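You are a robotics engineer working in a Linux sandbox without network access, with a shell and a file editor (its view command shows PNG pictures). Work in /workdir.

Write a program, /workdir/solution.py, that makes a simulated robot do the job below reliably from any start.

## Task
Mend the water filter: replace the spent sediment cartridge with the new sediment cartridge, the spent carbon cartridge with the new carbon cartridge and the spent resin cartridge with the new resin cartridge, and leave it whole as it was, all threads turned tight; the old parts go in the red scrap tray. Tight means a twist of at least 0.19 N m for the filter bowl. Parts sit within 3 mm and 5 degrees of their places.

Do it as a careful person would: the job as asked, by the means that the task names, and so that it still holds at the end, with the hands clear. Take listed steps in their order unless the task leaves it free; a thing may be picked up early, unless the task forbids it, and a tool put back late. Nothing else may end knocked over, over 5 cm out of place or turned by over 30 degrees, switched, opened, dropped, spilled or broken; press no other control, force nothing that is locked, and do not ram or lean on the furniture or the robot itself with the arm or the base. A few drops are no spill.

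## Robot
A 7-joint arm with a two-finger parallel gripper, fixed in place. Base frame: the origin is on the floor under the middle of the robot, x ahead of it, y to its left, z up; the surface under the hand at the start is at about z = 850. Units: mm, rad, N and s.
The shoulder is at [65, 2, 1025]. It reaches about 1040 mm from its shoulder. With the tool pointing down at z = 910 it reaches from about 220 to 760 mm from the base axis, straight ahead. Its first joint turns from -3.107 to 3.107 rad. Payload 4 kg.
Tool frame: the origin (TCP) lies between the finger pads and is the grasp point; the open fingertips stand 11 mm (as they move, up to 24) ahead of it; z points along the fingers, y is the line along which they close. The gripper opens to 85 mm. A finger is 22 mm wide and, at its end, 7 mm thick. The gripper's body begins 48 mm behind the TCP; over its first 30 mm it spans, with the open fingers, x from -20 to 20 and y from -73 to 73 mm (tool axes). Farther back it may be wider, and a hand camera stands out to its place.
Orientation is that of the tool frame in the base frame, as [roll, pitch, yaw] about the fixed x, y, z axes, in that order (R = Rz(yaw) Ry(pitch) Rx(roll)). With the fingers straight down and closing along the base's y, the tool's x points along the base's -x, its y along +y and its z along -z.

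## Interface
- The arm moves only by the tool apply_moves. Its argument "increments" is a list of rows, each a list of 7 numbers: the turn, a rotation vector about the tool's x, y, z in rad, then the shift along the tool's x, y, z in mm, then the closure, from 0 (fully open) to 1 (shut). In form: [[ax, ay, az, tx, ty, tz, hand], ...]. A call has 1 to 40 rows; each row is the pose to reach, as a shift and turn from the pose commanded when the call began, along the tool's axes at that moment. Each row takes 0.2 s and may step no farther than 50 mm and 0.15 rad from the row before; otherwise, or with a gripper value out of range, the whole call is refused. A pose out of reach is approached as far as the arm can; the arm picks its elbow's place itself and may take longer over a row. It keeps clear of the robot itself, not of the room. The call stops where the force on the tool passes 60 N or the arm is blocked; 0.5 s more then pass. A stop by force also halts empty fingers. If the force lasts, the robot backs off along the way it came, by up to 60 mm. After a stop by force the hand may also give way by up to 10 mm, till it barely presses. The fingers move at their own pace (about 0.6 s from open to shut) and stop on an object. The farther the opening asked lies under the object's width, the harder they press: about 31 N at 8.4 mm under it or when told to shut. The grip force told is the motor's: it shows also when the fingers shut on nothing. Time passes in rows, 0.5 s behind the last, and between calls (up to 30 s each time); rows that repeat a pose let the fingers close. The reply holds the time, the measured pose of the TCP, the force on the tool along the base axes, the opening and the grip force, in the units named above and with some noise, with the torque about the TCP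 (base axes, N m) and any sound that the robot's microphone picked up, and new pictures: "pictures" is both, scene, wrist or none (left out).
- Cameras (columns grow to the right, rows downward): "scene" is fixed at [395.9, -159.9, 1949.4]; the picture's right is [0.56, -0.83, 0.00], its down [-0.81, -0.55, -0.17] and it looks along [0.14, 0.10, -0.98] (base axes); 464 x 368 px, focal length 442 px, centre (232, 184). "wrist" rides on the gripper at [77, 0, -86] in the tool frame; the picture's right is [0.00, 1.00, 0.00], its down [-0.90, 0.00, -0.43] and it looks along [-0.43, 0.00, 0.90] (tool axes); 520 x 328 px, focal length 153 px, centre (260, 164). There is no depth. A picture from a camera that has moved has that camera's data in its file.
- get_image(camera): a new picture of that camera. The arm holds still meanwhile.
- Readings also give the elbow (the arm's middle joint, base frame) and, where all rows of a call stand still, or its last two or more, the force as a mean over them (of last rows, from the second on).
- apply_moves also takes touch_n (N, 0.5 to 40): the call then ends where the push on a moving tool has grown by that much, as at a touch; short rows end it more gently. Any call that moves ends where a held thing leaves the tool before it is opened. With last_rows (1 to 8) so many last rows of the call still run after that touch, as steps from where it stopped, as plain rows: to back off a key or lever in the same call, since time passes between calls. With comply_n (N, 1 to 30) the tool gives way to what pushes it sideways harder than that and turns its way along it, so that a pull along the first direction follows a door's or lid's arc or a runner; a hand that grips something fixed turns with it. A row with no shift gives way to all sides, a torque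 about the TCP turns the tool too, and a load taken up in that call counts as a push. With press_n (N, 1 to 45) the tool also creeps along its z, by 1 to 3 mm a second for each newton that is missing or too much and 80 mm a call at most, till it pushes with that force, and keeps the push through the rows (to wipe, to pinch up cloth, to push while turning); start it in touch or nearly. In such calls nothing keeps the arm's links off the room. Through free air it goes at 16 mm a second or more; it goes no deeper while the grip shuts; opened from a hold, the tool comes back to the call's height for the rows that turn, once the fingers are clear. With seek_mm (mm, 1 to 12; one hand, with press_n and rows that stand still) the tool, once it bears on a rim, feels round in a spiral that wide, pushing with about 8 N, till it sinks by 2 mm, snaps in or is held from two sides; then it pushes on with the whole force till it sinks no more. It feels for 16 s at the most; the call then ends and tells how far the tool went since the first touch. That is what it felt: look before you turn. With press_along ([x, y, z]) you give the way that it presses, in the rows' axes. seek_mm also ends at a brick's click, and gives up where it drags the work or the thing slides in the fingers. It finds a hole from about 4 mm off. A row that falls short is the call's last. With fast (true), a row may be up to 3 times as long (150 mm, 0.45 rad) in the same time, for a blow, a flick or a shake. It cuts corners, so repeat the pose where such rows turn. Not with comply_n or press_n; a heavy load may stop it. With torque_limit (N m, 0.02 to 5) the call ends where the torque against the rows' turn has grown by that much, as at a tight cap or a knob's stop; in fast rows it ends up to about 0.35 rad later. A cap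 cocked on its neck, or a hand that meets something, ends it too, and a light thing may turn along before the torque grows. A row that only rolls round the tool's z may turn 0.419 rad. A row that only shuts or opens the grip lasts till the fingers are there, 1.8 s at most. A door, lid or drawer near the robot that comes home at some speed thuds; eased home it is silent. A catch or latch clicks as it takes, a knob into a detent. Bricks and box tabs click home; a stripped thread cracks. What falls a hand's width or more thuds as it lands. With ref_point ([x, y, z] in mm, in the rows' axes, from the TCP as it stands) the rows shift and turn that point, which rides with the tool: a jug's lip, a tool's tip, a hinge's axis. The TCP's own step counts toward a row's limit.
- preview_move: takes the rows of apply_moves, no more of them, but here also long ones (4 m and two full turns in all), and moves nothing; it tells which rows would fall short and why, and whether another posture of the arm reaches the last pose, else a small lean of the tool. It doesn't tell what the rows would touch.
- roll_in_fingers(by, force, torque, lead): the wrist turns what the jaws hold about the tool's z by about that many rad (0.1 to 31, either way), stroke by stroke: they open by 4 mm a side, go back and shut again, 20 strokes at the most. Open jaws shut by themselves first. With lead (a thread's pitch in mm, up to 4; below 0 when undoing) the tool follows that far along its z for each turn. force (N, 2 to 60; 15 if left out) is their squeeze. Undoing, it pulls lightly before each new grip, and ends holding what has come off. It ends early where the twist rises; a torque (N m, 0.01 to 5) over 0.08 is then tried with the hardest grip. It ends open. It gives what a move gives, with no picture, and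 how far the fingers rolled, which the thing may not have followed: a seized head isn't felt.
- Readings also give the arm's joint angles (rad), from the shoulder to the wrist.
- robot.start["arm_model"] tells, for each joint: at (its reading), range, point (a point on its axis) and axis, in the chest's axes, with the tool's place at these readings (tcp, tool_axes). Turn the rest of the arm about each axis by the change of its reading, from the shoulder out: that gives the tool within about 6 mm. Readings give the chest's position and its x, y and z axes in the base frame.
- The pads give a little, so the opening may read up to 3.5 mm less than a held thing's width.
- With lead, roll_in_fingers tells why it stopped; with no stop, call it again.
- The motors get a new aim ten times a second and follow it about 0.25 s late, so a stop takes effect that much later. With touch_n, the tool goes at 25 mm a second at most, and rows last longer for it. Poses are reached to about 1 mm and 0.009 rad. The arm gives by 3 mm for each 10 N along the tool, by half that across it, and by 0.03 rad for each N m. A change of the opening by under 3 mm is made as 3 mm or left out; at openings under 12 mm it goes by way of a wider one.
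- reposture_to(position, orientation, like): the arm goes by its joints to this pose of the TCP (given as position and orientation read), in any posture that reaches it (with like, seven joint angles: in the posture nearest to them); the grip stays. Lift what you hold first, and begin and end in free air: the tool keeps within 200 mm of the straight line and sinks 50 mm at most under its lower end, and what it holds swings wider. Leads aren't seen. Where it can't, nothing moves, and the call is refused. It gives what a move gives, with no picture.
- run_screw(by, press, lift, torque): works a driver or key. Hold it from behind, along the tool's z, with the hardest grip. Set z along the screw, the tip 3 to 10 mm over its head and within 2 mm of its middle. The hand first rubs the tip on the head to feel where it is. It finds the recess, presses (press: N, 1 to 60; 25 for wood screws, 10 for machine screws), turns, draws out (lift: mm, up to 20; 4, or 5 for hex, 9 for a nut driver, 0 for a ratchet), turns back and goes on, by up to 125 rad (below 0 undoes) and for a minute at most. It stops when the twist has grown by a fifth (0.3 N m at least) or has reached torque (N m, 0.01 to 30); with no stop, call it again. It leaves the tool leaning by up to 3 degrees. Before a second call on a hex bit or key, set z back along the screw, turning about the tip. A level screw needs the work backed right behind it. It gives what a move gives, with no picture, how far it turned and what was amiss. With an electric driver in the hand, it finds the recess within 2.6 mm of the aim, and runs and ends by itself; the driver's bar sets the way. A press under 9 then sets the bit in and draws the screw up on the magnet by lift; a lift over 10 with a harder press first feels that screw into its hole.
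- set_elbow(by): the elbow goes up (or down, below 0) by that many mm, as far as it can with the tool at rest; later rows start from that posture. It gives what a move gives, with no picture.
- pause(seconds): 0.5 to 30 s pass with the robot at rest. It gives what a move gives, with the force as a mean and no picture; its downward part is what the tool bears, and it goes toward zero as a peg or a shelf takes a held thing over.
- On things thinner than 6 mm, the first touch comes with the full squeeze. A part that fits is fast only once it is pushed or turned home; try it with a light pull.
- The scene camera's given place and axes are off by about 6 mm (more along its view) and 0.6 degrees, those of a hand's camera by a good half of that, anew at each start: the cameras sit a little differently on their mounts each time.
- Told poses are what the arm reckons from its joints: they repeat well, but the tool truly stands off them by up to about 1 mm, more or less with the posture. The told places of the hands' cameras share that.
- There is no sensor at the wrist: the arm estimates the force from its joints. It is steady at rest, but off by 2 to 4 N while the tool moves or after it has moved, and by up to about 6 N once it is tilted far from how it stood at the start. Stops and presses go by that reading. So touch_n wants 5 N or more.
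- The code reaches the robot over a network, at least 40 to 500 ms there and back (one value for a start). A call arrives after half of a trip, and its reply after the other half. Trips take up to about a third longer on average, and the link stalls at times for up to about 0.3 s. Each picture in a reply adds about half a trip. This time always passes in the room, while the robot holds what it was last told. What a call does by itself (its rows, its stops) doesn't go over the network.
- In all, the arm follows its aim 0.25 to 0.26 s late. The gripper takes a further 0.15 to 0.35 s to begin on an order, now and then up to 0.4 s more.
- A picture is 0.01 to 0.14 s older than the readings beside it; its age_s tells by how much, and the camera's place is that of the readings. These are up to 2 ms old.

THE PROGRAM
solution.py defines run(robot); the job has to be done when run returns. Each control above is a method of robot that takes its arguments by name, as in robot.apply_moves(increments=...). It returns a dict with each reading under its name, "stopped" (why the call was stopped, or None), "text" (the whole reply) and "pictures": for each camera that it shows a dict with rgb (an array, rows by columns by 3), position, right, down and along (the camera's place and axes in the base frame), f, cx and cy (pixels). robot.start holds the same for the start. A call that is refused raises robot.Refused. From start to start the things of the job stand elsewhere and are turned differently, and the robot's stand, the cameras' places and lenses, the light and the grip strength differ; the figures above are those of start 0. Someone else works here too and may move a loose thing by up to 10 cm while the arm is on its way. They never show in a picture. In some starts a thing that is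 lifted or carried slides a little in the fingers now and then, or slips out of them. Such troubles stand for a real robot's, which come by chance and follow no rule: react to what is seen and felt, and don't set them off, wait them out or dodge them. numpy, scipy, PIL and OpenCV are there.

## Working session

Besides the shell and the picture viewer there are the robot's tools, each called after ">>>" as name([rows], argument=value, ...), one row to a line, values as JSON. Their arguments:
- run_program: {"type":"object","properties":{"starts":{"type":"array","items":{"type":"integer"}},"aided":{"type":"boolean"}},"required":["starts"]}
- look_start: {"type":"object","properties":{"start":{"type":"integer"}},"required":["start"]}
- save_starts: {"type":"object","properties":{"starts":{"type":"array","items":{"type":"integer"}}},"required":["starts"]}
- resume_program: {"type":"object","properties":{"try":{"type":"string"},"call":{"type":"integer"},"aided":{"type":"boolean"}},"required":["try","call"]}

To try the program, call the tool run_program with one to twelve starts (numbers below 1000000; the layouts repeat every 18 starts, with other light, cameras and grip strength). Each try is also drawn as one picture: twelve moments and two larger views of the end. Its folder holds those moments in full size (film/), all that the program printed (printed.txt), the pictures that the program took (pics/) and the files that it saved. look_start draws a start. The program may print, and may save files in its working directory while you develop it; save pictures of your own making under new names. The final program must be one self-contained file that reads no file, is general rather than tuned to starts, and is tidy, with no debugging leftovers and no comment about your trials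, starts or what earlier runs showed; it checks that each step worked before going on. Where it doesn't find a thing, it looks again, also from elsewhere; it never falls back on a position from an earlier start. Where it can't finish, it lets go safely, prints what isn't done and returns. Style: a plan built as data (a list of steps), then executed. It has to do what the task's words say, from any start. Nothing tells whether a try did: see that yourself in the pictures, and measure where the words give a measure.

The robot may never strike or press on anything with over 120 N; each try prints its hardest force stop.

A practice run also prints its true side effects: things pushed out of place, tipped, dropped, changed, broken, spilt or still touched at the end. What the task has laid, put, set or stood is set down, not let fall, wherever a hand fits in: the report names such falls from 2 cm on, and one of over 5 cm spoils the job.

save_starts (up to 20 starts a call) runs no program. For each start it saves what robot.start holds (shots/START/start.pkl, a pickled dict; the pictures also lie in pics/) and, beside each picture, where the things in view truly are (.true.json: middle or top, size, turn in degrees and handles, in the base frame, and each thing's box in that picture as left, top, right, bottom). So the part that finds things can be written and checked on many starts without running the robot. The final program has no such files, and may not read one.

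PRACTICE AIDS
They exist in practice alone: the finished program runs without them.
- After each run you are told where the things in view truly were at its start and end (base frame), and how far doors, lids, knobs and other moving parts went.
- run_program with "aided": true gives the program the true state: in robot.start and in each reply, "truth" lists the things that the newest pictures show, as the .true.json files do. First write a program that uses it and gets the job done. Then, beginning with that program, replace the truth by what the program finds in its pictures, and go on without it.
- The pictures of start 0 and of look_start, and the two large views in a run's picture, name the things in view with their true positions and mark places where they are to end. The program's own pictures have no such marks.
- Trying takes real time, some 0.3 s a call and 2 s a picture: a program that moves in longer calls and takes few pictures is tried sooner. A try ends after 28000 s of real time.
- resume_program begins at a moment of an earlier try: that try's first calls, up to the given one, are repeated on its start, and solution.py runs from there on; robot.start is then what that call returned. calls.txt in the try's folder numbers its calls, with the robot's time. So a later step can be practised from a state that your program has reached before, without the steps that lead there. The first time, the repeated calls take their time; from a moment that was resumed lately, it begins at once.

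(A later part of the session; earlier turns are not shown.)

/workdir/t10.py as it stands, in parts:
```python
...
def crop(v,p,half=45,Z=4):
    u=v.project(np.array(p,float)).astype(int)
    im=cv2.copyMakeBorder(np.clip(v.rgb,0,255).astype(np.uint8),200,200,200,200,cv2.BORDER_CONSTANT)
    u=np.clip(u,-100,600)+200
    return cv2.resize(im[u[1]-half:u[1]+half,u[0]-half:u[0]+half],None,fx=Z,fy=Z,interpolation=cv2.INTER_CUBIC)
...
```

View /workdir/v/chk.png

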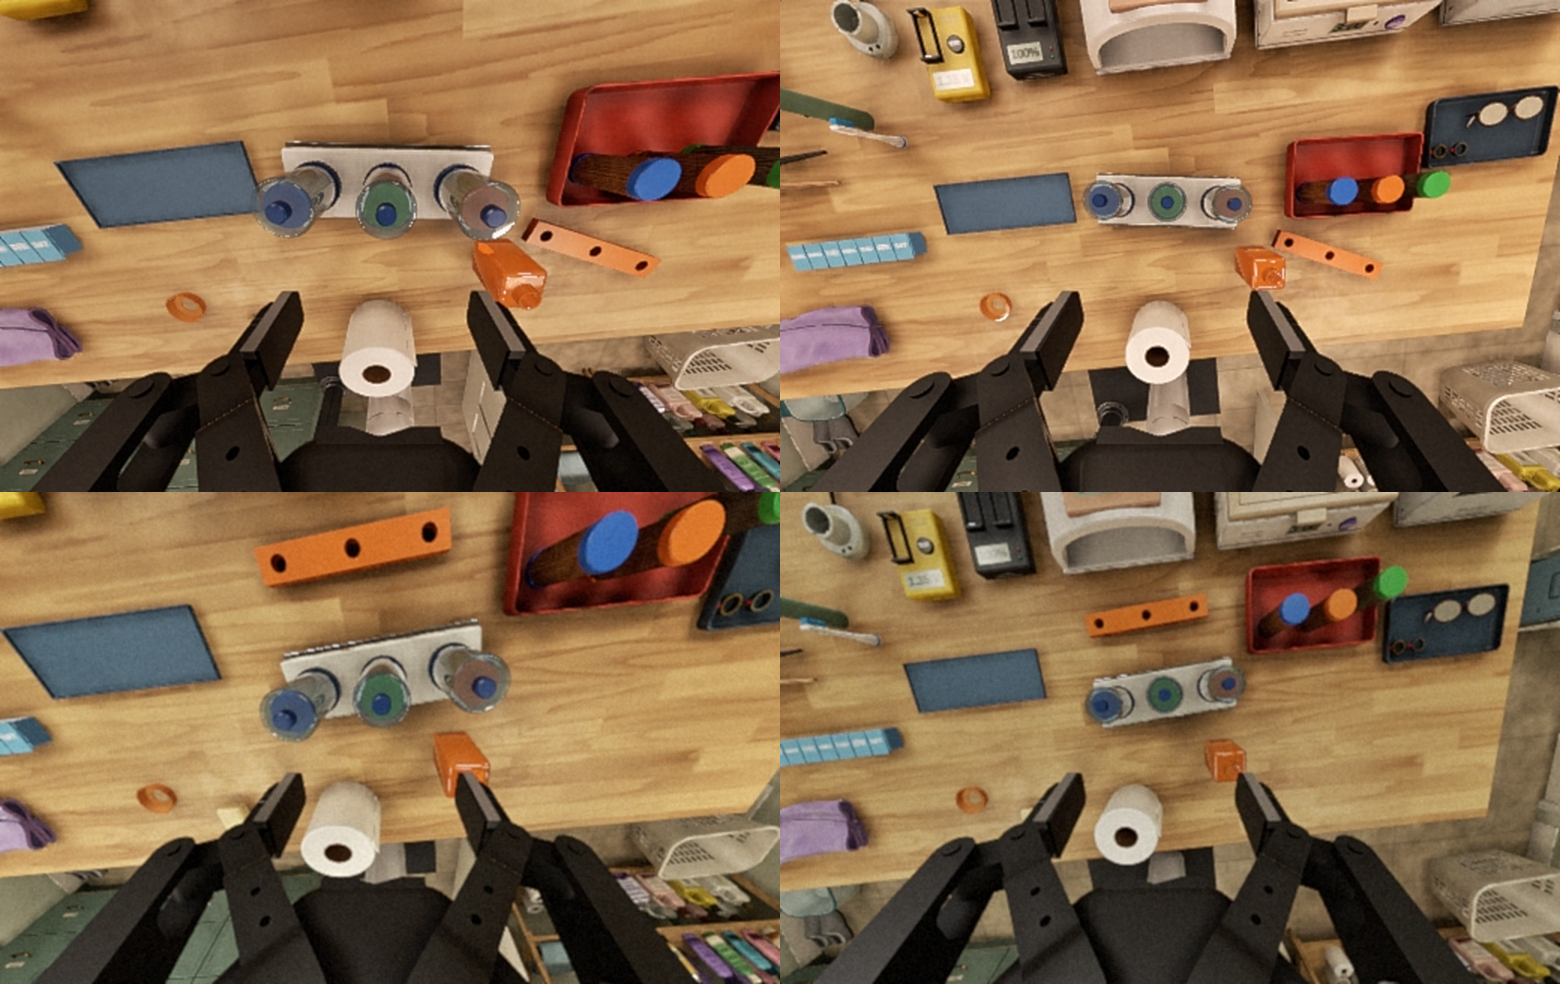

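View /workdir/runs/040_start318/film.png

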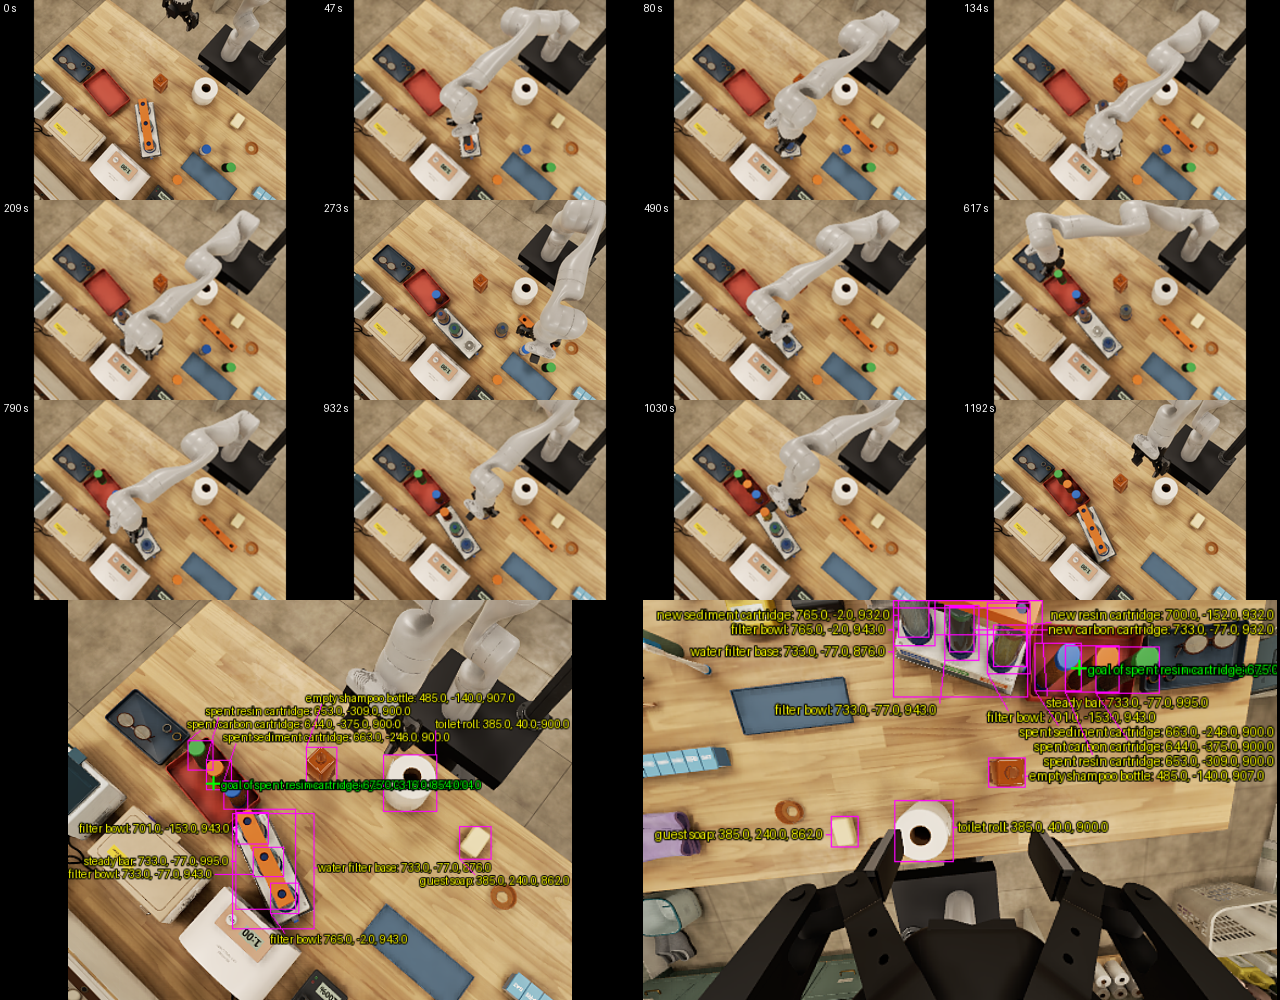

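```bash
cd /workdir && python3 - <<'E'
import glob
from PIL import Image, ImageDraw
fs=sorted(glob.glob('runs/040_start318/film/*.png'))
im=[Image.open(f).convert('RGB') for f in fs]
print(im[0].size)
W=Image.new('RGB',(4*400,3*400))
for i,(f,a) in enumerate(zip(fs,im)):
    w,h=a.size
    c=a.crop((int(w*.25),int(h*.40),int(w*.25)+int(h*.55),int(h*.95))).resize((400,400),Image.LANCZOS)
    ImageDraw.Draw(c).text((4,4),f.split('/')[-1],fill='yellow')
    W.paste(c,(400*(i%4),400*(i//4)))
W.save('v/f318.png')
E
ls runs/040_start318/pics | grep scene.png; awk '{print $1,$2,$4}' runs/040_start318/calls.txt | awk '$3!="get_image" && $3!="apply_moves" && $3!="preview_move"' | head -80
```

```text
(640, 400)
000_scene.png
005_scene.png
008_scene.png
021_scene.png
054_scene.png
169_scene.png
196_scene.png
264_scene.png
356_scene.png
382_scene.png
450_scene.png
542_scene.png
567_scene.png
636_scene.png
663_scene.png
1 8.1 reposture_to
224 434.1 roll_in_fingers
401 789.6 roll_in_fingers
580 1141.3 roll_in_fingers
```

View /workdir/v/f318.png

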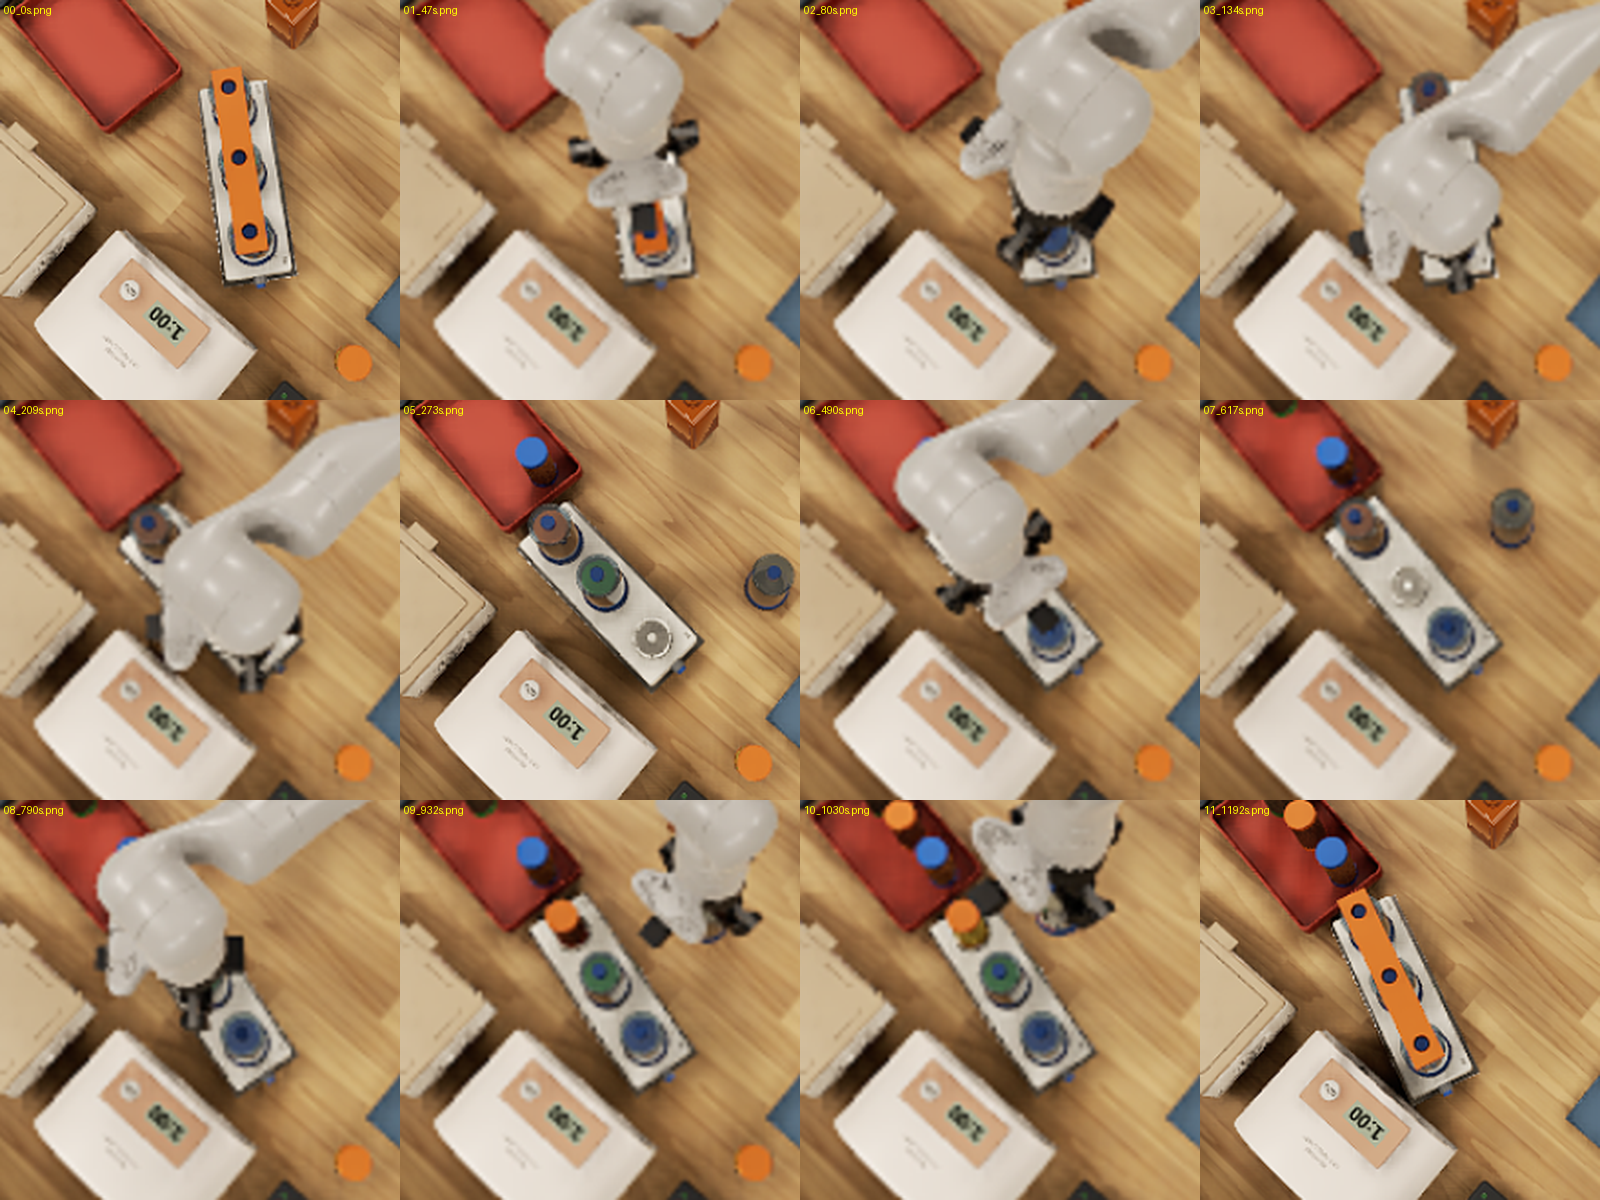

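```bash
cd /workdir && sed -n 28,110p runs/040_start318/calls.txt | cut -c1-200; wc -l src/*.py
```

```text
28 48.6 s apply_moves
29 53.2 s apply_moves
30 53.4 s get_image
31 54.7 s apply_moves
32 56.7 s apply_moves
33 56.9 s get_image
34 58.2 s apply_moves
35 61.4 s apply_moves
36 61.6 s get_image
37 61.9 s get_image
38 63.4 s apply_moves
39 65.9 s apply_moves
40 66.0 s get_image
41 70.2 s apply_moves
42 70.3 s get_image
43 73.0 s apply_moves
44 73.2 s get_image
45 73.4 s get_image
46 76.1 s apply_moves
47 76.3 s get_image
48 80.3 s apply_moves
49 80.5 s get_image
50 83.9 s apply_moves
51 84.1 s get_image
52 85.4 s apply_moves
53 88.3 s apply_moves
54 88.6 s get_image
55 89.8 s apply_moves
56 91.7 s apply_moves
57 93.3 s apply_moves
58 94.6 s apply_moves
59 95.9 s apply_moves
60 97.3 s apply_moves
61 98.6 s apply_moves
62 100.0 s apply_moves
63 101.2 s apply_moves
64 103.4 s apply_moves
65 107.3 s apply_moves
66 109.8 s apply_moves
67 111.6 s apply_moves
68 112.9 s apply_moves
69 114.2 s apply_moves
70 115.5 s apply_moves
71 116.8 s apply_moves
72 118.1 s apply_moves
73 119.5 s apply_moves
74 120.8 s apply_moves
75 122.5 s apply_moves
76 126.2 s apply_moves
77 128.9 s apply_moves
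78 130.7 s apply_moves
79 132.4 s apply_moves
80 133.8 s apply_moves
81 135.2 s apply_moves
82 136.5 s apply_moves
83 137.8 s apply_moves
84 139.1 s apply_moves
85 140.4 s apply_moves
86 142.6 s apply_moves
87 146.2 s apply_moves
88 149.1 s apply_moves
89 151.1 s apply_moves
90 152.3 s apply_moves
91 153.7 s apply_moves
92 155.0 s apply_moves
93 156.4 s apply_moves
94 157.7 s apply_moves
95 159.0 s apply_moves
96 160.3 s apply_moves
97 162.0 s apply_moves
98 165.9 s apply_moves
99 168.4 s apply_moves
100 170.4 s apply_moves
101 171.7 s apply_moves
102 173.0 s apply_moves
103 174.3 s apply_moves
104 175.7 s apply_moves
105 177.0 s apply_moves
106 178.3 s apply_moves
107 179.6 s apply_moves
108 181.8 s apply_moves
109 185.5 s apply_moves
110 188.2 s apply_moves
    72 src/collect.py
    35 src/drop.py
    15 src/exp1.py
    89 src/eyes.py
     2 src/first.py
    83 src/geom.py
   149 src/goals.py
    21 src/head0.py
   794 src/job.py
   253 src/motion.py
   172 src/parts.py
   291 src/shapes.py
     2 src/short.py
    62 src/trace.py
   124 src/view.py
  2164 total
```

```bash
cd /workdir && cat src/job.py | head -560
```

```text
# ----------------------------------------------------------------------------
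# Finding, taking and putting parts
# ----------------------------------------------------------------------------

CARRY_HEIGHT = BENCH + 165      # a carried part's foot passes over the filter at this height
SEEN = 0.45                     # the share of its outline by which a part is recognised


class Workshop:
    """What the robot knows about the bench, and its ways to handle the parts."""

    def __init__(self, robot):
        self.arm = Arm(robot)
        self.eyes = Eyes(robot, self.arm)
        self.bar = Part("steady bar", BAR, 34, 26)
        self.bowls = {k: Part(f"{k} bowl", BOWL, 50, 92, screwed=True) for k in KINDS}
        self.new = {k: Part(f"new {k} cartridge", cartridge(CAP_COLOURS[k], NEW_COLOURS[k]), 37, 84) for k in KINDS}
        self.spent = {k: Part(f"spent {k} cartridge", cartridge(CAP_COLOURS[k], "brown"), 37, 84) for k in KINDS}
        self.parts = [self.bar, *self.bowls.values(), *self.new.values(), *self.spent.values()]
        self.filter = self.tray = None
        self.offsets = dict(zip(KINDS, (-PITCH, 0.0, PITCH)))   # of each kind's station, along the filter
        self.held = self.hold = None    # the part in the hand, and its pose in the tool frame
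        self.whereabouts = None         # where a part that is missing should be sought first
        self.bench = OnBench(self)

    # Looking

    def look(self):
        view = self.eyes.look()
        if self.held:
            self.check_hold(view)
            view.cover([self.held.pose.place(self.held.shape.hull(3))])
        return view

    def check_hold(self, view):
        """Measures how the held part sits in the fingers; it may have slid."""
        part, hand = self.held, self.arm.pose
        expected = hand @ self.hold
        axes = turn(bearing(np.cross(hand.R[:, 1], UP)) * UP)

        def refit(pose, spread):
            return fit(part.looks(pose), pose, [view], spread, axes, hand.p, reaches=(3, 2, 1.5))

        best = max((refit(expected.shifted(-slide * UP), [0, 0.5, 4, 0, 0, 0]) for slide in (0, -4, 4, 8, 12, 16)),
                   key=lambda f: f.count - 0.3 * norm(f.pose.p - expected.p))
        freer = refit(best.pose, [2, 0.5, 3, 0, 0 if part.round else 0.03, 0])
        if not part.round or not stands(expected) or freer.count > 1.4 * best.count + 3:
            best = freer
        part.pose = best.pose if best.support > (0.4 if stands(expected) else 0.6) else expected
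        self.hold = hand.inverse() @ part.pose
        trace("hold", self, best, expected)

    def go_over(self, p, twist=0.0, height=BENCH + 230):
        """Takes the empty hand to where its camera looks down on p."""
        heading = self.arm.azimuth(p) + twist
        spot = point(p, height) - 25 * direction(heading)
        spot = self.arm.around(self.arm.azimuth(spot), np.clip(self.arm.radius(spot), 300, 800), height)
        self.arm.set_opening(FULL_OPEN)
        self.arm.travel(Pose(spot, orient(heading)))

    def overlook(self, azimuth):
        """Pictures of the bench in this direction, from high up."""
        self.arm.set_opening(FULL_OPEN)
        self.arm.travel(Pose(self.arm.around(azimuth, 400, BENCH + 330), orient(azimuth, 0.25)))
        self.arm.raise_elbow()
        return self.eyes.survey()

    def outlooks(self, p):
        """Pictures from one place after another, first toward p."""
        for aside in (0, 0.5, -0.5, 1.0, -1.0):
            yield self.overlook(self.arm.azimuth(p) + aside)

    def clutter(self, but):
        clutter = Clutter(self.eyes.recent, self.arm.shoulder)
        if but is not self.held:
            clutter.leave_out(but.shape, but.pose, 10)
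        clutter.leave_out(TRAY, self.tray, -1)
        clutter.add([(p.shape, p.pose) for p in self.parts if p.pose and p is not but]
                    + [(block, self.filter.at_height(BENCH)) for block in FILTER_BASE]
                    + [(wall, self.tray @ pose) for wall, pose in TRAY_WALLS])
        return clutter

    def find_tray(self, views):
        """Returns whether the tray shows well in one of the views."""
        lies = [upright(BENCH * UP, a) for a in np.arange(30) * np.pi / 30]
        for view in views:
            starts = [pose for _, pose in search(TRAY, lies, [view], self.filter.p, 600, step=6, least=0.5)[:2]]
            fits = [fit(TRAY, pose, [view], [6, 6, 0, 0, 0, 0.06]) for pose in starts + [self.tray] if pose]
            best = max(fits, key=lambda f: f.count, default=None)
            trace("tray", best)
            if best and best.support > 0.55 and best.count > 50:
                self.move_tray(best.pose)
                return True
        return False

    def move_tray(self, pose):
        if self.tray:
            pose = upright(pose.p, self.tray.heading + wrap(2 * (pose.heading - self.tray.heading)) / 2)
            for part in self.spent.values():
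                if part.pose and part is not self.held and InTray(self).holds(part):
                    part.pose = pose @ self.tray.inverse() @ part.pose
        self.tray = pose

    def refit_filter(self, view):
        """Fits the filter to the pegs and collars of the bowls that are on it; returns whether it shows."""
        row = Row(BOWL, [self.offsets[kind] for kind in KINDS if self.bowls[kind].screwed])
        spread = [3, 3, 0.3, 0, 0, 0.03]
        best = fit(row, self.filter, [view], spread)
        if best.support < 0.78:
            lies = [upright(SEAT * UP, self.filter.heading + a) for a in np.arange(-0.7, 0.71, 0.04)]
            starts = search(row, lies, [view], self.filter.p, 160, step=3, least=0.03)[:6]
            best = max([best] + [fit(row, pose, [view], spread) for _, pose in starts], key=lambda f: f.count)
        trace("filter", self, best)
        if best.support < 0.66 or best.count < 40:
            return False
        self.move_filter(best.pose.at_height(SEAT))
        return True

    def look_at_filter(self):
        """Finds the filter afresh from above, from one side after another; returns the view that shows it."""
        for twist in (0.0, 1.2, -1.2):
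            self.go_over(self.filter.p, twist)
            view = self.look()
            if self.refit_filter(view):
                return view
        raise Mishap("the filter is not to be seen")

    def look_past_hand(self, view):
        """Finds the filter afresh with a part in the hand, from higher up if the view does not show it."""
        for _ in range(2):
            if self.refit_filter(view):
                return
            self.lift(50)
            view = self.look()
        if not self.refit_filter(view):
            raise Mishap("the filter is not to be seen")

    def move_filter(self, pose):
        for part in self.parts:
            if part.pose and part is not self.held and self.on_filter(part):
                part.pose = pose @ self.filter.inverse() @ part.pose
        self.filter = pose

    def on_filter(self, part):
        x, y, z = self.filter.inverse().place(part.pose.p)
        return stands(part.pose) and abs(wrap(2 * np.pi * x / PITCH)) < 0.5 and abs(y) < 6 and abs(x) < 90 and z > -6

    def measure(self, part, views):
        """Refits a part near where it was last seen; returns whether the newest view shows it."""
        pose, newest = part.pose, views[-1:]
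        span = 20 if part.round else 110    # a bar that was moved along its length still fits in part
        found = search(part.looks(pose), [Pose(pose.p[2] * UP, pose.R)], newest, pose.p, span, step=2, least=0.1)
        best = max((part.fit(start, newest) for start in [pose] + [p for _, p in found[:2]]), key=lambda f: f.count)
        trace("measure", self, part, best)
        if best.support < (SEEN if level(pose) else 0.7 * SEEN) or best.count < 20:
            return False
        stayed = len(views) > 1 and norm(best.pose.p - pose.p) < 6
        part.pose = part.fit(best.pose, views).pose if stayed else best.pose
        return True

    def sightings(self, part, views, centre, span, fallen=True):
        """Fits of what looks like the part and is not known to be something else, the likeliest first."""
        taken = part.misses + [p.middle for p in self.parts if p.pose and p is not part and p.size == part.size]
        if part.round and self.bar.pose and self.bar.pose.p[2] < SEAT:
            taken += list(self.bar.pose.place(lattice(np.linspace(-PITCH, PITCH, 7), 0, 0)))
        rated = []
        for view in views:
            for lies in part.lies(fallen):
                shape, step = part.looks(lies[0]), 3 if span < 100 else 4
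                for score, pose in search(shape, lies, [view], centre, span, step, least=0.12)[:25]:
                    found = part.fit(pose, [view], studied=False)
                    if all(norm((middle_of(shape, found.pose) - other)[:2]) > 28 for other in taken):
                        rated.append((np.sqrt(score) * found.support * min(found.count / 30, 1), found))
        trace("sightings", self, part, rated)
        return [found for merit, found in sorted(rated, key=lambda r: -r[0]) if merit > 0.2]

    def locate(self, part):
        """Seeks a part whose place is not known, and looks at what it finds from close by."""
        near = self.filter.p if self.whereabouts is None else self.whereabouts
        part.misses = []
        for views in self.outlooks(near):
            for found in self.sightings(part, views, self.arm.shoulder, 920)[:4]:
                middle = middle_of(part.shape, found.pose)
                if all(norm((middle - miss)[:2]) > 28 for miss in part.misses):
                    if self.inspect(part, middle):
                        return
                    part.misses.append(middle)
        if self.inspect(part, near):
            return
        raise Mishap(f"the {part.name} is not to be seen")

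    def inspect(self, part, spot):
        """Looks down on a spot; returns whether the part is about there, and notes how it lies."""
        self.go_over(spot)
        views = self.eyes.survey()[:1]
        found = [f for f in self.sightings(part, views, spot, 90) if f.support > SEEN]
        part.pose = found[0].pose if found else None
        if found and (not level(part.pose) or part.pose.p[2] > BENCH + 9):
            views = self.study_fallen(part, views)
        if found and part.is_cartridge:
            self.tell_ends_apart(part, views)
        return bool(found)

    def study_fallen(self, part, views):
        """Looks at a fallen part from both ends and fits it afresh; returns all the views."""
        seen, part.pose = part.pose, None   # just seen, so it is not to be moved along with the tray
        self.find_tray(views)
        part.pose = seen
        for heading in (part.lengthwise, part.lengthwise + np.pi):
            spot = part.middle + (140 if part.is_cartridge else 70) * direction(heading)
            azimuth = self.arm.azimuth(spot)
            spot = self.arm.around(azimuth, np.clip(self.arm.radius(spot), 290, 800), max(BENCH + 210, part.top + 70))
            self.arm.travel(Pose(spot, orient(azimuth + np.clip(wrap(heading - azimuth), -2.3, 2.3))))
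            views = views + self.eyes.survey()[:1]
        starts = [part.pose] + [found.pose for found in self.sightings(part, views, part.middle, 50)[:4]]
        if part.round and stands(part.pose):
            top = part.pose.place(part.shape.height * UP)
            starts += [part.pose.turned(0.35 * axis, top) for axis in direction(np.arange(8) * np.pi / 4)]
        loose = max((fit(part.looks(pose), pose, views, [10, 10, 12, 0.25, 0.25, 0.25], reaches=(8, 6, 5, 3, 2, 1.5))
                     for pose in starts), key=lambda f: f.count * f.support)
        trace("measure", self, part, loose)
        if loose.support > 0.4:
            part.pose = upright(loose.pose.p, loose.pose.heading) if level(loose.pose) else loose.pose
        return views

    def tell_ends_apart(self, part, views):
        """A cartridge's foot is the end with the bore."""
        pose = part.pose
        foot = 0.6 if pose.axis[2] > 0.8 else self.bore(pose.p, -pose.axis, views)
        top = self.bore(pose.place(part.shape.height * UP), pose.axis, views)
        trace("bore", foot, top)
        if top < foot:
            part.pose = pose.turned(np.pi * pose.R[:, 0], part.middle)

    @staticmethod
    def bore(centre, normal, views):
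        """How bright the middle of a cartridge's end is against the rest of it: low at the bore."""
        a = unit(np.cross(normal, [0.3, 0.5, 0.8]))
        angles = np.arange(12)[:, None] * np.pi / 6
        ring = np.cos(angles) * a + np.sin(angles) * np.cross(normal, a)
        facing = [(unit(v.camera.p - centre) @ normal, k) for k, v in enumerate(views)
                  if v.sees(centre + 12 * ring).min() > 0.9]
        cos, best = max(facing, default=(0, 0))
        if cos < 0.2:
            return 0.88
        value, project = views[best].hsv[2], views[best].project
        middle = sample(value, project(centre + np.vstack([1.5 * ring, 4 * ring])))
        return float(np.percentile(middle, 20) / np.median(sample(value, project(centre + 12 * ring))))

    # Choosing how to hold a part and where to put it

    def best_pose(self, part, places, hold, twists, clutter, rise=0.0):
        """The cheapest of the places, spun to suit the hand, as (cost, pose).

        The arm should also reach `rise` higher without tipping the part.
        """
        best = (np.inf, None)
        for place, cost in places:
            points = hand_points(part.width + (20 if level(place) else 14))
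            for pose in part.spins(place, hold, self.arm.azimuth(place.p), twists) if cost < best[0] else ():
                hand = pose @ hold.inverse()
                higher = hand.shifted(rise * UP)
                total = cost + 6 * abs(self.arm.wrist_angles(hand)[2]) + 100 * abs(hand.R[2, 1])
                total += 3 * max(SPARE - self.arm.spare(higher), 0) + 600 * self.arm.overbend(higher)
                total += sum(200 * ramp(abs(hand.R[:, 1] @ bump.R[:, 1]), 0.7, 1) for bump in part.bumps
                             if norm(hand.p - bump.p) < 20)
                if total < best[0] and hand.axis[2] < -0.42 and self.arm.reaches(hand, 8 if clutter else 2):
                    if hand.place(points)[:, 2].min() > BENCH - 0.5:
                        total += clutter.intrusion(hand.place(points)) if clutter else 0
                        best = min(best, (total, pose), key=lambda b: b[0])
        return best

    def ways(self, part, goal, clutter):
        """The goal and the detours by way of the bench, each with its places."""
        ways = [(TippedOnBench(self), 0)] if part.on_edge else [(goal, 0), (self.bench, 150)]
        if part.round and not stands(part.pose):
            ways.append((LaidOnBench(self), 250))
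        return [(way, [(pose, cost + detour) for pose, cost in way.places(part, clutter)]) for way, detour in ways]

    def best_way(self, part, hold, ways, clutter):
        """Where a part that is held like this is best put, as (cost, way, pose)."""
        best = (np.inf, None, None)
        for way, places in ways:
            if not way.fitted or hold.axis[2] < -np.cos(0.5):
                cost, pose = self.best_pose(part, [place for place in places if place[1] < best[0]], hold,
                                            way.twists, None if way.fitted else clutter, way.guided + 10)
                best = min(best, (cost, way, pose), key=lambda b: b[0])
        return best

    def cost_to_stand_up(self, part, pose, clutter):
        return min(self.best_pose(part, [(pose, awkward)], hold, ANY_TWIST, clutter, 25)[0]
                   for hold, awkward in part.holds(pose)[:20:4])

    def choose_grasp(self, part, goal):
        """The hand's best pose to take a part toward its goal, as (cost, hand)."""
        clutter = self.clutter(part)
        ways, seated = self.ways(part, goal, clutter), self.on_filter(part)
        twists, around = (OnFilter.twists, None) if seated else (ANY_TWIST, clutter)
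        best = (np.inf, None)
        for hold, awkward in part.holds(part.pose):
            if not seated or hold.axis[2] < -np.cos(0.5):
                cost, source = self.best_pose(part, [(part.pose, awkward)], hold, twists, around, 25)
                if cost < best[0]:
                    cost += self.best_way(part, hold, ways, clutter)[0]
                    best = min(best, (cost, source @ hold.inverse()), key=lambda b: b[0])
        trace("grasp", self, part, best)
        return best

    # Handling

    def approach(self, part, hand):
        """Brings the open fingers round a part, checking on the way that it is still there."""
        planned = part.pose
        way_in = UP - hand.R[2, 1] * hand.R[:, 1]    # as steep as it can be, alongside the pads

        def aim(lift):
            now, was = part.middle, middle_of(part.shape, planned)
            along = 0 if part.round and stands(planned) else 2 if part.round else 0
            swing = wrap(bearing(part.pose.R[:, along]) - bearing(planned.R[:, along]))
            target = hand.turned(swing * UP, was).shifted(now - was)
            return target.at_height(max(target.p[2], min(hand.p[2], BENCH + 28))).shifted(lift * way_in / way_in[2])

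        def sink(lift):
            if self.arm.feel(aim(lift), step=5) and self.arm.pose.p[2] > aim(lift).p[2] + 5:
                part.bumps.append(hand)
                raise Mishap(f"something is in the way of the {part.name}")

        above = part.top + 30 - hand.p[2]
        self.arm.set_opening(part.width + (18 if level(planned) else 12))
        self.arm.travel(aim(max(above + 55, BENCH + 175 - hand.p[2])))
        if hand.p[2] + above + 55 < BENCH + 170:
            sink(above + 55)
        views = [self.look()]
        self.confirm(part, views, 25)
        sink(above)
        self.confirm(part, views + [self.look()], 12)
        self.arm.move(aim(above), tolerance=1.2)
        sink(0)
        if level(planned):
            self.confirm(part, [self.look()], 8)

    def confirm(self, part, views, leeway):
        before = part.pose
        if not self.measure(part, views) or norm((part.pose.p - before.p)[:2]) > leeway:
            part.pose = before
            self.lose(part)

    def lose(self, part):
        self.whereabouts = part.pose.p
        if part.round and self.on_filter(part):
            self.rise()
            self.check_filter()
        else:
            part.pose = None
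        raise Mishap(f"the {part.name} is not where it was")

    def check_filter(self):
        """Finds the filter afresh, and sees whether the loose part on it is still there."""
        view = self.look_at_filter()
        bowls = [bowl.pose.p for bowl in self.bowls.values() if bowl.pose]
        for part in self.parts:
            if part.round and part.pose and self.on_filter(part) and not part.screwed:
                covered = part.is_cartridge and any(norm(part.pose.p - p) < 20 for p in bowls)
                if not covered and not self.measure(part, [view]):
                    part.pose = None

    def rise(self):
        self.arm.move(self.arm.pose.at_height(max(self.arm.pose.p[2], BENCH + 210)))

    def nudge(self, part):
        """Works a fallen part free with the shut fingertips."""
        middle = part.middle
        self.arm.set_opening(0)
        self.drag(part, self.clutter(part))
        self.rise()
        part.bumps = []
        if self.inspect(part, middle) and norm(part.middle - middle) > 8:
            part.pulls = []

    def fingertips(self, part, clutter, tips, by):
        """The shut hand's best pose to move its fingertips from a point by a shift, as (cost, hand)."""
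        def cost(hand):
            points = hand.place(hand_points(0)) + 3 * UP
            return (np.mean([clutter.intrusion(points + s * by) for s in (0, 0.5, 1)])
                    + 15 * abs(self.arm.wrist_angles(hand)[2]) + 10 * max(4 - self.arm.spare(hand.shifted(by)), 0))

        headings = part.lengthwise + np.arange(4) * np.pi / 2
        hands = [self.arm.within_reach(Pose(tips + TIPS, orient(heading))) for heading in headings]
        return min(((cost(hand), hand) for hand in hands), key=lambda h: h[0])

    def drag(self, part, clutter):
        """Presses on a part and slides or rolls it to where it leaves more room for the fingers."""
        along = direction(part.lengthwise)
        across, options = np.cross(UP, along), []
        grasps = np.array([Pose(point(part.middle + x * along, BENCH + 28), orient(part.lengthwise + a)).place(
            hand_points(part.width + 20)) for x in (-20, 0, 20) for a in (0, np.pi)])
        for x, y, _ in lattice((-75, -35, 0, 35, 75), (-17, 0, 17) if part.round else (-45, -20, 0, 20, 45), 0):
            shift, rolled = x * along + y * across, y * across * part.round
            cost = clutter.depth(grasps + shift).min() + 0.3 * norm(shift) + CLASH * (x == y == 0)
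            cost += 3 * np.mean([clutter.depth(part.footprint() + s * shift) for s in np.arange(1, 11) / 10])
            cost += sum(300 * ramp(unit(shift) @ pull, 0.6, 1) for pull in part.pulls)
            for aside in (0, -25, 25):
                tips = point(part.middle + aside * along - rolled / 2, part.top)
                awkward, hand = self.fingertips(part, clutter, tips, shift + rolled)
                options.append((cost + awkward + abs(aside), hand, shift + rolled))
        cost, hand, by = min(options, key=lambda option: option[0])
        trace("nudge", part.name, round(cost), by.round(), hand.p.round(), hand.heading)
        part.pulls.append(unit(by))
        self.arm.travel(hand.at_height(BENCH + 190))
        if self.arm.feel(hand.shifted(30 * UP), step=5):
            return
        if self.arm.feel(hand.shifted((part.middle[2] - part.top) * UP), step=2.5):
            self.arm.press_down(6, by=by, touch_n=15)

    def close_on(self, part):
        self.arm.open_to(0)
        if not -4 < self.arm.opening - part.width < 2.5:
            self.arm.open_to(part.width + 18)
            self.lose(part)
        self.take_hold(part)

    def take_hold(self, part):
        hand = self.arm.pose
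        self.held, self.hold = part, hand.inverse() @ part.pose
        if not part.on_edge:
            side = -1 if part.round else np.sign(hand.R[:, 1] @ part.pose.R[:, 1])
            hold = hand.inverse() @ squared(part.pose, hand, side * hand.R[:, 1])
            self.hold = hold.shifted([0, -hold.place(part.grip_height * UP)[1], 0])
        part.bumps, part.pulls = [], []
        self.arm.set_opening(0)
        self.arm.load_width = part.width
        self.look()

    def carry(self, pose, how="move", **options):
        """Moves the hand so that the held part comes to a pose."""
        return getattr(self.arm, how)(pose @ self.hold.inverse(), self.hold.p, **options)

    def lift(self, by, step=12.0):
        self.carry((self.arm.pose @ self.hold).shifted(by * UP), step=step)

    def grip_on_axis(self, bowl, twist):
        """Shuts the fingers on a bowl on its neck, with the tool on the thread's axis."""
        def hand():
            return Pose(bowl.pose.place(bowl.grip_height * UP), orient(self.arm.azimuth(bowl.pose.p) + twist))

        self.approach(bowl, hand())
        self.arm.move(hand(), tolerance=0.8)
        self.arm.open_to(0)

    def unscrew(self, bowl):
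        """Turns a bowl under a light pull, so that it rises off its neck as soon as the thread lets go."""
        self.grip_on_axis(bowl, -STROKE / 2)
        first, seat = self.arm.pose, bowl.pose
        pieces = 3 if self.arm.spare(first) > 2 * SPARE else 7  # a stretched arm has little room to rise
        for stroke in range(9):
            gripped = self.arm.pose
            for piece in range(pieces):
                tight = stroke == 0 and piece < pieces // 3 and seat.p[2] < SEAT + 3
                self.arm.twist(-STROKE / pieces, pull=0 if tight else 5)
                if self.arm.pose.p[2] > gripped.p[2] + 6:
                    bowl.pose, bowl.screwed = seat.shifted((self.arm.pose.p[2] - first.p[2]) * UP), False
                    return self.take_hold(bowl)
            self.arm.open_to(bowl.width + 18)
            risen = min((stroke + 1) * STROKE * THREAD_LEAD / (2 * np.pi), SEAT + THREAD_RUN - seat.p[2])
            self.arm.move(first.shifted(risen * UP), tolerance=1.0)
            self.arm.open_to(0)
        self.arm.open_to(bowl.width + 18)
        raise Mishap(f"the {bowl.name} does not come off")

    def lift_off(self, load, covers_cartridge):
        """Lifts the held part straight off its place, without a turn that might catch a thread.

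        `load` is what the empty hand bore.
        """
        part, start = self.held, self.arm.pose
        self.lift(16, step=4 if covers_cartridge else 8)
        if self.arm.load - load > 10:
            self.arm.move(start, step=4)
            self.held, part.screwed = None, covers_cartridge
            self.arm.open_to(part.width + 18)
            raise Mishap(f"the {part.name} does not come free")
        if covers_cartridge:
            self.lift(SEAT + 104 - (self.arm.pose @ self.hold).p[2], step=8)

    def put(self, goal):
        """Sets the held part down by touch, at the goal or on the way to it, and lets go."""
        part = self.held
        for _ in range(4):
            clutter = self.clutter(part)
            _, way, place = self.best_way(part, self.hold, self.ways(part, goal, clutter), clutter)
            if place is None:
                break
            floor = CARRY_HEIGHT + max(pose.p[2] - pose.place(part.shape.hull())[:, 2].min()
                                       for pose in (part.pose, place))
            self.carry(way.lookout(part, place).at_height(floor), "travel", floor=floor)
            view = self.look()
            self.eyes.recent = self.eyes.recent[-5:] + [view]
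            place = way.review(part, place, view)
            trace("place", self, part, place, way)
            if place:
                self.carry(place.at_height(floor))
                if self.lower(part, place, way):
                    self.release()
                    if way is not goal and part.pose:
                        self.inspect(part, part.middle)
                    return
        raise Mishap(f"there is no way to put the {part.name} down")

    def lower(self, part, place, goal):
        """Returns whether the held part has come to rest at its place; if not, it is lifted again."""
        def height():
            self.look()
            return part.pose.p[2] - place.p[2]

        clear, depth, leeway = goal.guided + 9, *((8, 6) if goal.fitted else (20, 8))
        below = place.shifted(-depth * UP)
        self.carry(place.shifted(clear * UP))
        self.look()
        self.carry(place.shifted(clear * UP), tolerance=0.7 if goal.fitted else 3)
        touched = clear > 40 and self.carry(place.shifted(20 * UP), "feel", step=5)
        touched = touched or self.carry(below, "feel", step=2.5)
        if height() > 4:
            touched = self.carry(below, "feel", step=2.5)
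            if height() > 4 and goal.fitted:
                self.arm.press_down(12, seek_mm=5)
                self.carry((self.arm.pose @ self.hold).at_height(place.p[2] - 8), "feel", step=2.5)
        trace("lower", self, part, place, touched)
        rest = height()
        if rest < leeway and (touched or rest > -leeway):
            if goal.fitted:
                self.arm.press_down(goal.push)
            return True
        self.lift(clear + 10 - rest)
        return False

    def release(self):
        """Opens, rises, and looks at how the part has stayed."""
        part, self.held = self.held, None
        part.pose = self.arm.pose @ self.hold
        if stands(part.pose):
            part.pose = upright(part.pose.p, part.pose.heading)
        self.arm.open_to(part.width + 14)
        self.arm.move(self.arm.pose.at_height(max(part.top + 70, BENCH + 140)), step=15)
        if not self.measure(part, [self.look()]):
            self.whereabouts, part.pose = part.pose.p, None

    def pick(self, part, goal):
        """Takes a part and lifts it off its place; a fallen one may have to be nudged clear instead."""
        load, covers_cartridge = self.arm.load, part.shape is BOWL and self.on_filter(part)
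        if part.screwed:
            self.unscrew(part)
        else:
            cost, hand = self.choose_grasp(part, goal)
            loose = not (stands(part.pose) if part.round else self.on_filter(part))
            if loose and (part.bumps or cost > CLASH):
                return self.nudge(part)
            if hand is None:
                raise Mishap(f"the {part.name} is out of reach")
            self.approach(part, hand)
            self.close_on(part)
```

```bash
cd /workdir && sed -n 560,800p src/job.py
```

```text
            self.close_on(part)
        self.lift_off(load, covers_cartridge)

    def bring(self, part, goal):
        """Gets a part to its goal from wherever it is, if need be in stages."""
        for _ in range(8):
            if self.held is not part:
                if part.pose is None:
                    self.locate(part)
                if goal.holds(part):
                    return
                self.pick(part, goal)
            if self.held:
                self.put(goal)
        raise Mishap(f"the {part.name} does not get to its place")

    def recover(self, mishap):
        """Makes ready to try again."""
        dropped = isinstance(mishap, Dropped)
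        if dropped:
            self.whereabouts = self.arm.pose.p
            self.held.pose, self.held = None, None
        self.rise()
        if dropped:
            self.check_filter()


# ----------------------------------------------------------------------------
# The steps of the job
# ----------------------------------------------------------------------------

class Job(Workshop):
    def station(self, kind):
        return OnFilter(self, self.offsets[kind], SEAT, guided=18, push=15)

    def find_filter(self):
        """Finds the filter by its bar."""
        azimuth = self.arm.azimuth(self.arm.pose.p)
        self.arm.settle_posture(Pose(self.arm.around(azimuth, 380, BENCH + 330), orient(azimuth)))
        lies = [upright(BAR_SEAT * UP, a) for a in np.arange(45) * np.pi / 45]
        for views in self.outlooks(self.arm.pose.p):
            for view in views:
                for _, pose in search(BAR, lies, [view], self.arm.shoulder, 900, least=0.6)[:1]:
                    if self.bar.fit(pose, [view]).support > 0.65:
                        self.filter = pose.at_height(SEAT)
                        return
        raise Mishap("the filter is not to be seen")

    def find_scrap_tray(self):
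        for views in self.outlooks(self.tray.p if self.tray else self.filter.p):
            if self.find_tray(views):
                return
        raise Mishap("the red tray is not to be seen")

    def calibrate(self):
        """Views of the bar from all round tell where it is and how the cameras sit on their mounts."""
        lies = [upright(BAR_SEAT * UP, self.filter.heading + a) for a in np.arange(-0.8, 0.81, 0.05)]
        for far, scene in self.outlooks(self.filter.p):
            fits = [fit(BAR, pose, [far], [8, 8, 0, 0, 0, 0.05])
                    for _, pose in search(BAR, lies, [far], self.filter.p, 160, least=0.5)[:1]]
            if fits and fits[0].support > 0.6:
                break
        else:
            raise Mishap("the steady bar is not to be seen")
        bar = fits[0].pose
        azimuth, views = self.arm.azimuth(bar.p), [far]
        for twist, aside in ((1.5, 0), (0, 45), (0, -45), (-1.5, 0)):
            spot = point(bar.p + aside * direction(azimuth + np.pi / 2), BENCH + 205)
            self.arm.travel(Pose(spot, orient(azimuth + twist)))
            views.append(self.eyes.look())
        found = fit(BAR, bar, views, [8, 8, 0.5, 0, 0, 0.05], mount_spread=[3, 3, 6, 0.006, 0.006, 0.006],
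                    reaches=(10, 8, 6, 4, 3, 2, 1.5, 1.5))
        trace("calibrate", self, found)
        if found.support < 0.65:
            raise Mishap("the views of the steady bar do not agree")
        self.eyes.mount["wrist"] = found.mount
        self.bar.pose, self.filter = found.pose, found.pose.at_height(SEAT)
        self.eyes.mount["scene"] = self.scene_mount(scene)
        self.eyes.recent = [far, scene]
        for part in self.new.values():
            found = self.sightings(part, [far, scene], self.arm.shoulder, 920, fallen=False)
            part.pose = found[0].pose if found else None

    def scene_mount(self, view):
        """The shift of the scene camera that puts the bar where the wrist camera found it."""
        lie = Pose(BAR_SEAT * UP, self.bar.pose.R)
        for _, pose in search(BAR, [lie], [view], self.bar.pose.p, 40, step=2, least=0.5)[:1]:
            off = self.bar.pose.p - fit(BAR, pose, [view], [4, 4, 0, 0, 0, 0.02]).pose.p
            mount = np.concatenate([view.camera.R.T @ (view.camera.p + off - view.told.p), np.zeros(3)])
            view.remount(mount)
            return mount
        return self.eyes.mount["scene"]

    def take_bar_off(self):
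        if self.bar.pose is None:
            self.locate(self.bar)
            if abs(self.bar.pose.p[2] - BAR_SEAT) < 4:
                self.filter = upright(point(self.bar.pose.p, SEAT), self.bar.pose.heading)
        self.bring(self.bar, self.bench)

    def tell_stations_apart(self):
        """The caps of the spent cartridges show their colours through the bowls."""
        view = self.look_at_filter()
        ring = 14 * direction(np.arange(24) * np.pi / 12) + 92 * UP
        offsets = (-PITCH, 0.0, PITCH)
        r, g, b = np.array([np.median(sample(view.rgb, view.project(self.filter.place(ring + [x, 0, 0]))), axis=0)
                            for x in offsets]).T
        picks = {"sediment": np.argmax(b / r), "carbon": np.argmax(g * g / (r * b)), "resin": np.argmax(r / g)}
        trace("stations", r, g, b, picks)
        if len(set(picks.values())) < 3:
            raise Mishap("the cartridges' colours are unclear")
        for kind, k in picks.items():
            self.offsets[kind] = offsets[k]
            self.bowls[kind].pose = self.spent[kind].pose = self.station(kind).pose()

    def take_bowl_off(self, kind):
        if self.bowls[kind].screwed:
            self.overlook(self.arm.azimuth(self.filter.p))
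            self.look_at_filter()
        self.bring(self.bowls[kind], self.bench)

    def scrap_spent(self, kind):
        if not self.held:
            self.find_scrap_tray()
        self.bring(self.spent[kind], InTray(self))

    def seat_new(self, kind):
        part = self.new[kind]
        if not self.held and part.pose and not self.on_filter(part):
            self.whereabouts = part.pose.p
            self.inspect(part, part.middle)
        self.bring(part, self.station(kind))

    def put_bowl_on(self, kind):
        bowl = self.bowls[kind]
        if self.held is not bowl:
            self.seat_new(kind)
        self.bring(bowl, OnFilter(self, self.offsets[kind], SEAT + THREAD_RUN, guided=86, push=6))

    def tighten_bowl(self, kind):
        bowl = self.bowls[kind]
        if self.held or bowl.pose is None or bowl.pose.p[2] < SEAT - 6:
            self.put_bowl_on(kind)
        self.grip_on_axis(bowl, STROKE / 2)
        for _ in range(3):
            stopped = self.arm.roll(by=24, force=30, lead=THREAD_LEAD, torque=TIGHT)
            if stopped:
                break
        self.arm.move(self.arm.pose.shifted(55 * UP), step=12)
        bowl.pose = self.station(kind).pose()
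        if not self.measure(bowl, [self.look()]) or "torque asked for" not in stopped or bowl.pose.p[2] > SEAT + 2.5:
            raise Mishap(f"the {bowl.name} is not tight")
        bowl.screwed = True

    def put_bar_on(self):
        if not self.held:
            if self.bar.pose and not self.on_filter(self.bar):
                self.look_at_filter()
            self.overlook(self.arm.azimuth(self.filter.p))
        self.bring(self.bar, OnFilter(self, 0.0, BAR_SEAT, guided=13, push=6))

    def withdraw(self):
        self.overlook(self.arm.azimuth(self.filter.p))

    def put_down(self):
        if self.held:
            self.put(self.bench)

    def let_go(self):
        """Lowers what is still held till it rests on something, opens and rises."""
        if self.held:
            self.arm.feel(self.arm.pose.at_height(BENCH + 25), step=4)
            width, self.held = self.held.width, None
            self.arm.open_to(width + 14)
        self.arm.move(self.arm.pose.at_height(max(self.arm.pose.p[2], BENCH + 260)))
        self.arm.open_to(FULL_OPEN)


# ----------------------------------------------------------------------------
# The plan
# ----------------------------------------------------------------------------

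@dataclass(frozen=True)
class Step:
    title: str
    action: object
    arguments: tuple = ()
    tries: int = 12


def build_plan():
    plan = [Step("find the filter", Job.find_filter),
            Step("calibrate the cameras", Job.calibrate),
            Step("find the scrap tray", Job.find_scrap_tray),
            Step("take the steady bar off", Job.take_bar_off),
            Step("tell the stations apart", Job.tell_stations_apart)]
    for kind in KINDS:
        plan += [Step(f"unscrew the {kind} bowl and stand it aside", Job.take_bowl_off, (kind,)),
                 Step(f"put the spent {kind} cartridge in the scrap tray", Job.scrap_spent, (kind,)),
                 Step(f"seat the new {kind} cartridge", Job.seat_new, (kind,)),
                 Step(f"put the {kind} bowl back", Job.put_bowl_on, (kind,)),
                 Step(f"screw the {kind} bowl tight", Job.tighten_bowl, (kind,))]
    return plan + [Step("put the steady bar back", Job.put_bar_on),
                   Step("take the hand clear", Job.withdraw)]


GIVING_UP = [Step("put down what is held", Job.put_down, tries=2), Step("let go", Job.let_go, tries=3)]


def execute(job, step, robot):
    """Does a step, trying again after a mishap; returns whether it worked."""
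    mishap = None
    for _ in range(step.tries):
        try:
            trace("step", job, step)
            if mishap:
                job.recover(mishap)
            step.action(job, *step.arguments)
            return True
        except (Mishap, robot.Refused) as error:
            mishap = error
            trace("mishap", error)
            print(f"{step.title}: {error}")
    return False


def run(robot):
    job, plan = Job(robot), build_plan()
    for done, step in enumerate(plan):
        if not execute(job, step, robot):
            for last in GIVING_UP:
                execute(job, last, robot)
            print("Not done: " + "; ".join(later.title for later in plan[done:]))
            return
    print("The filter is mended.")
```

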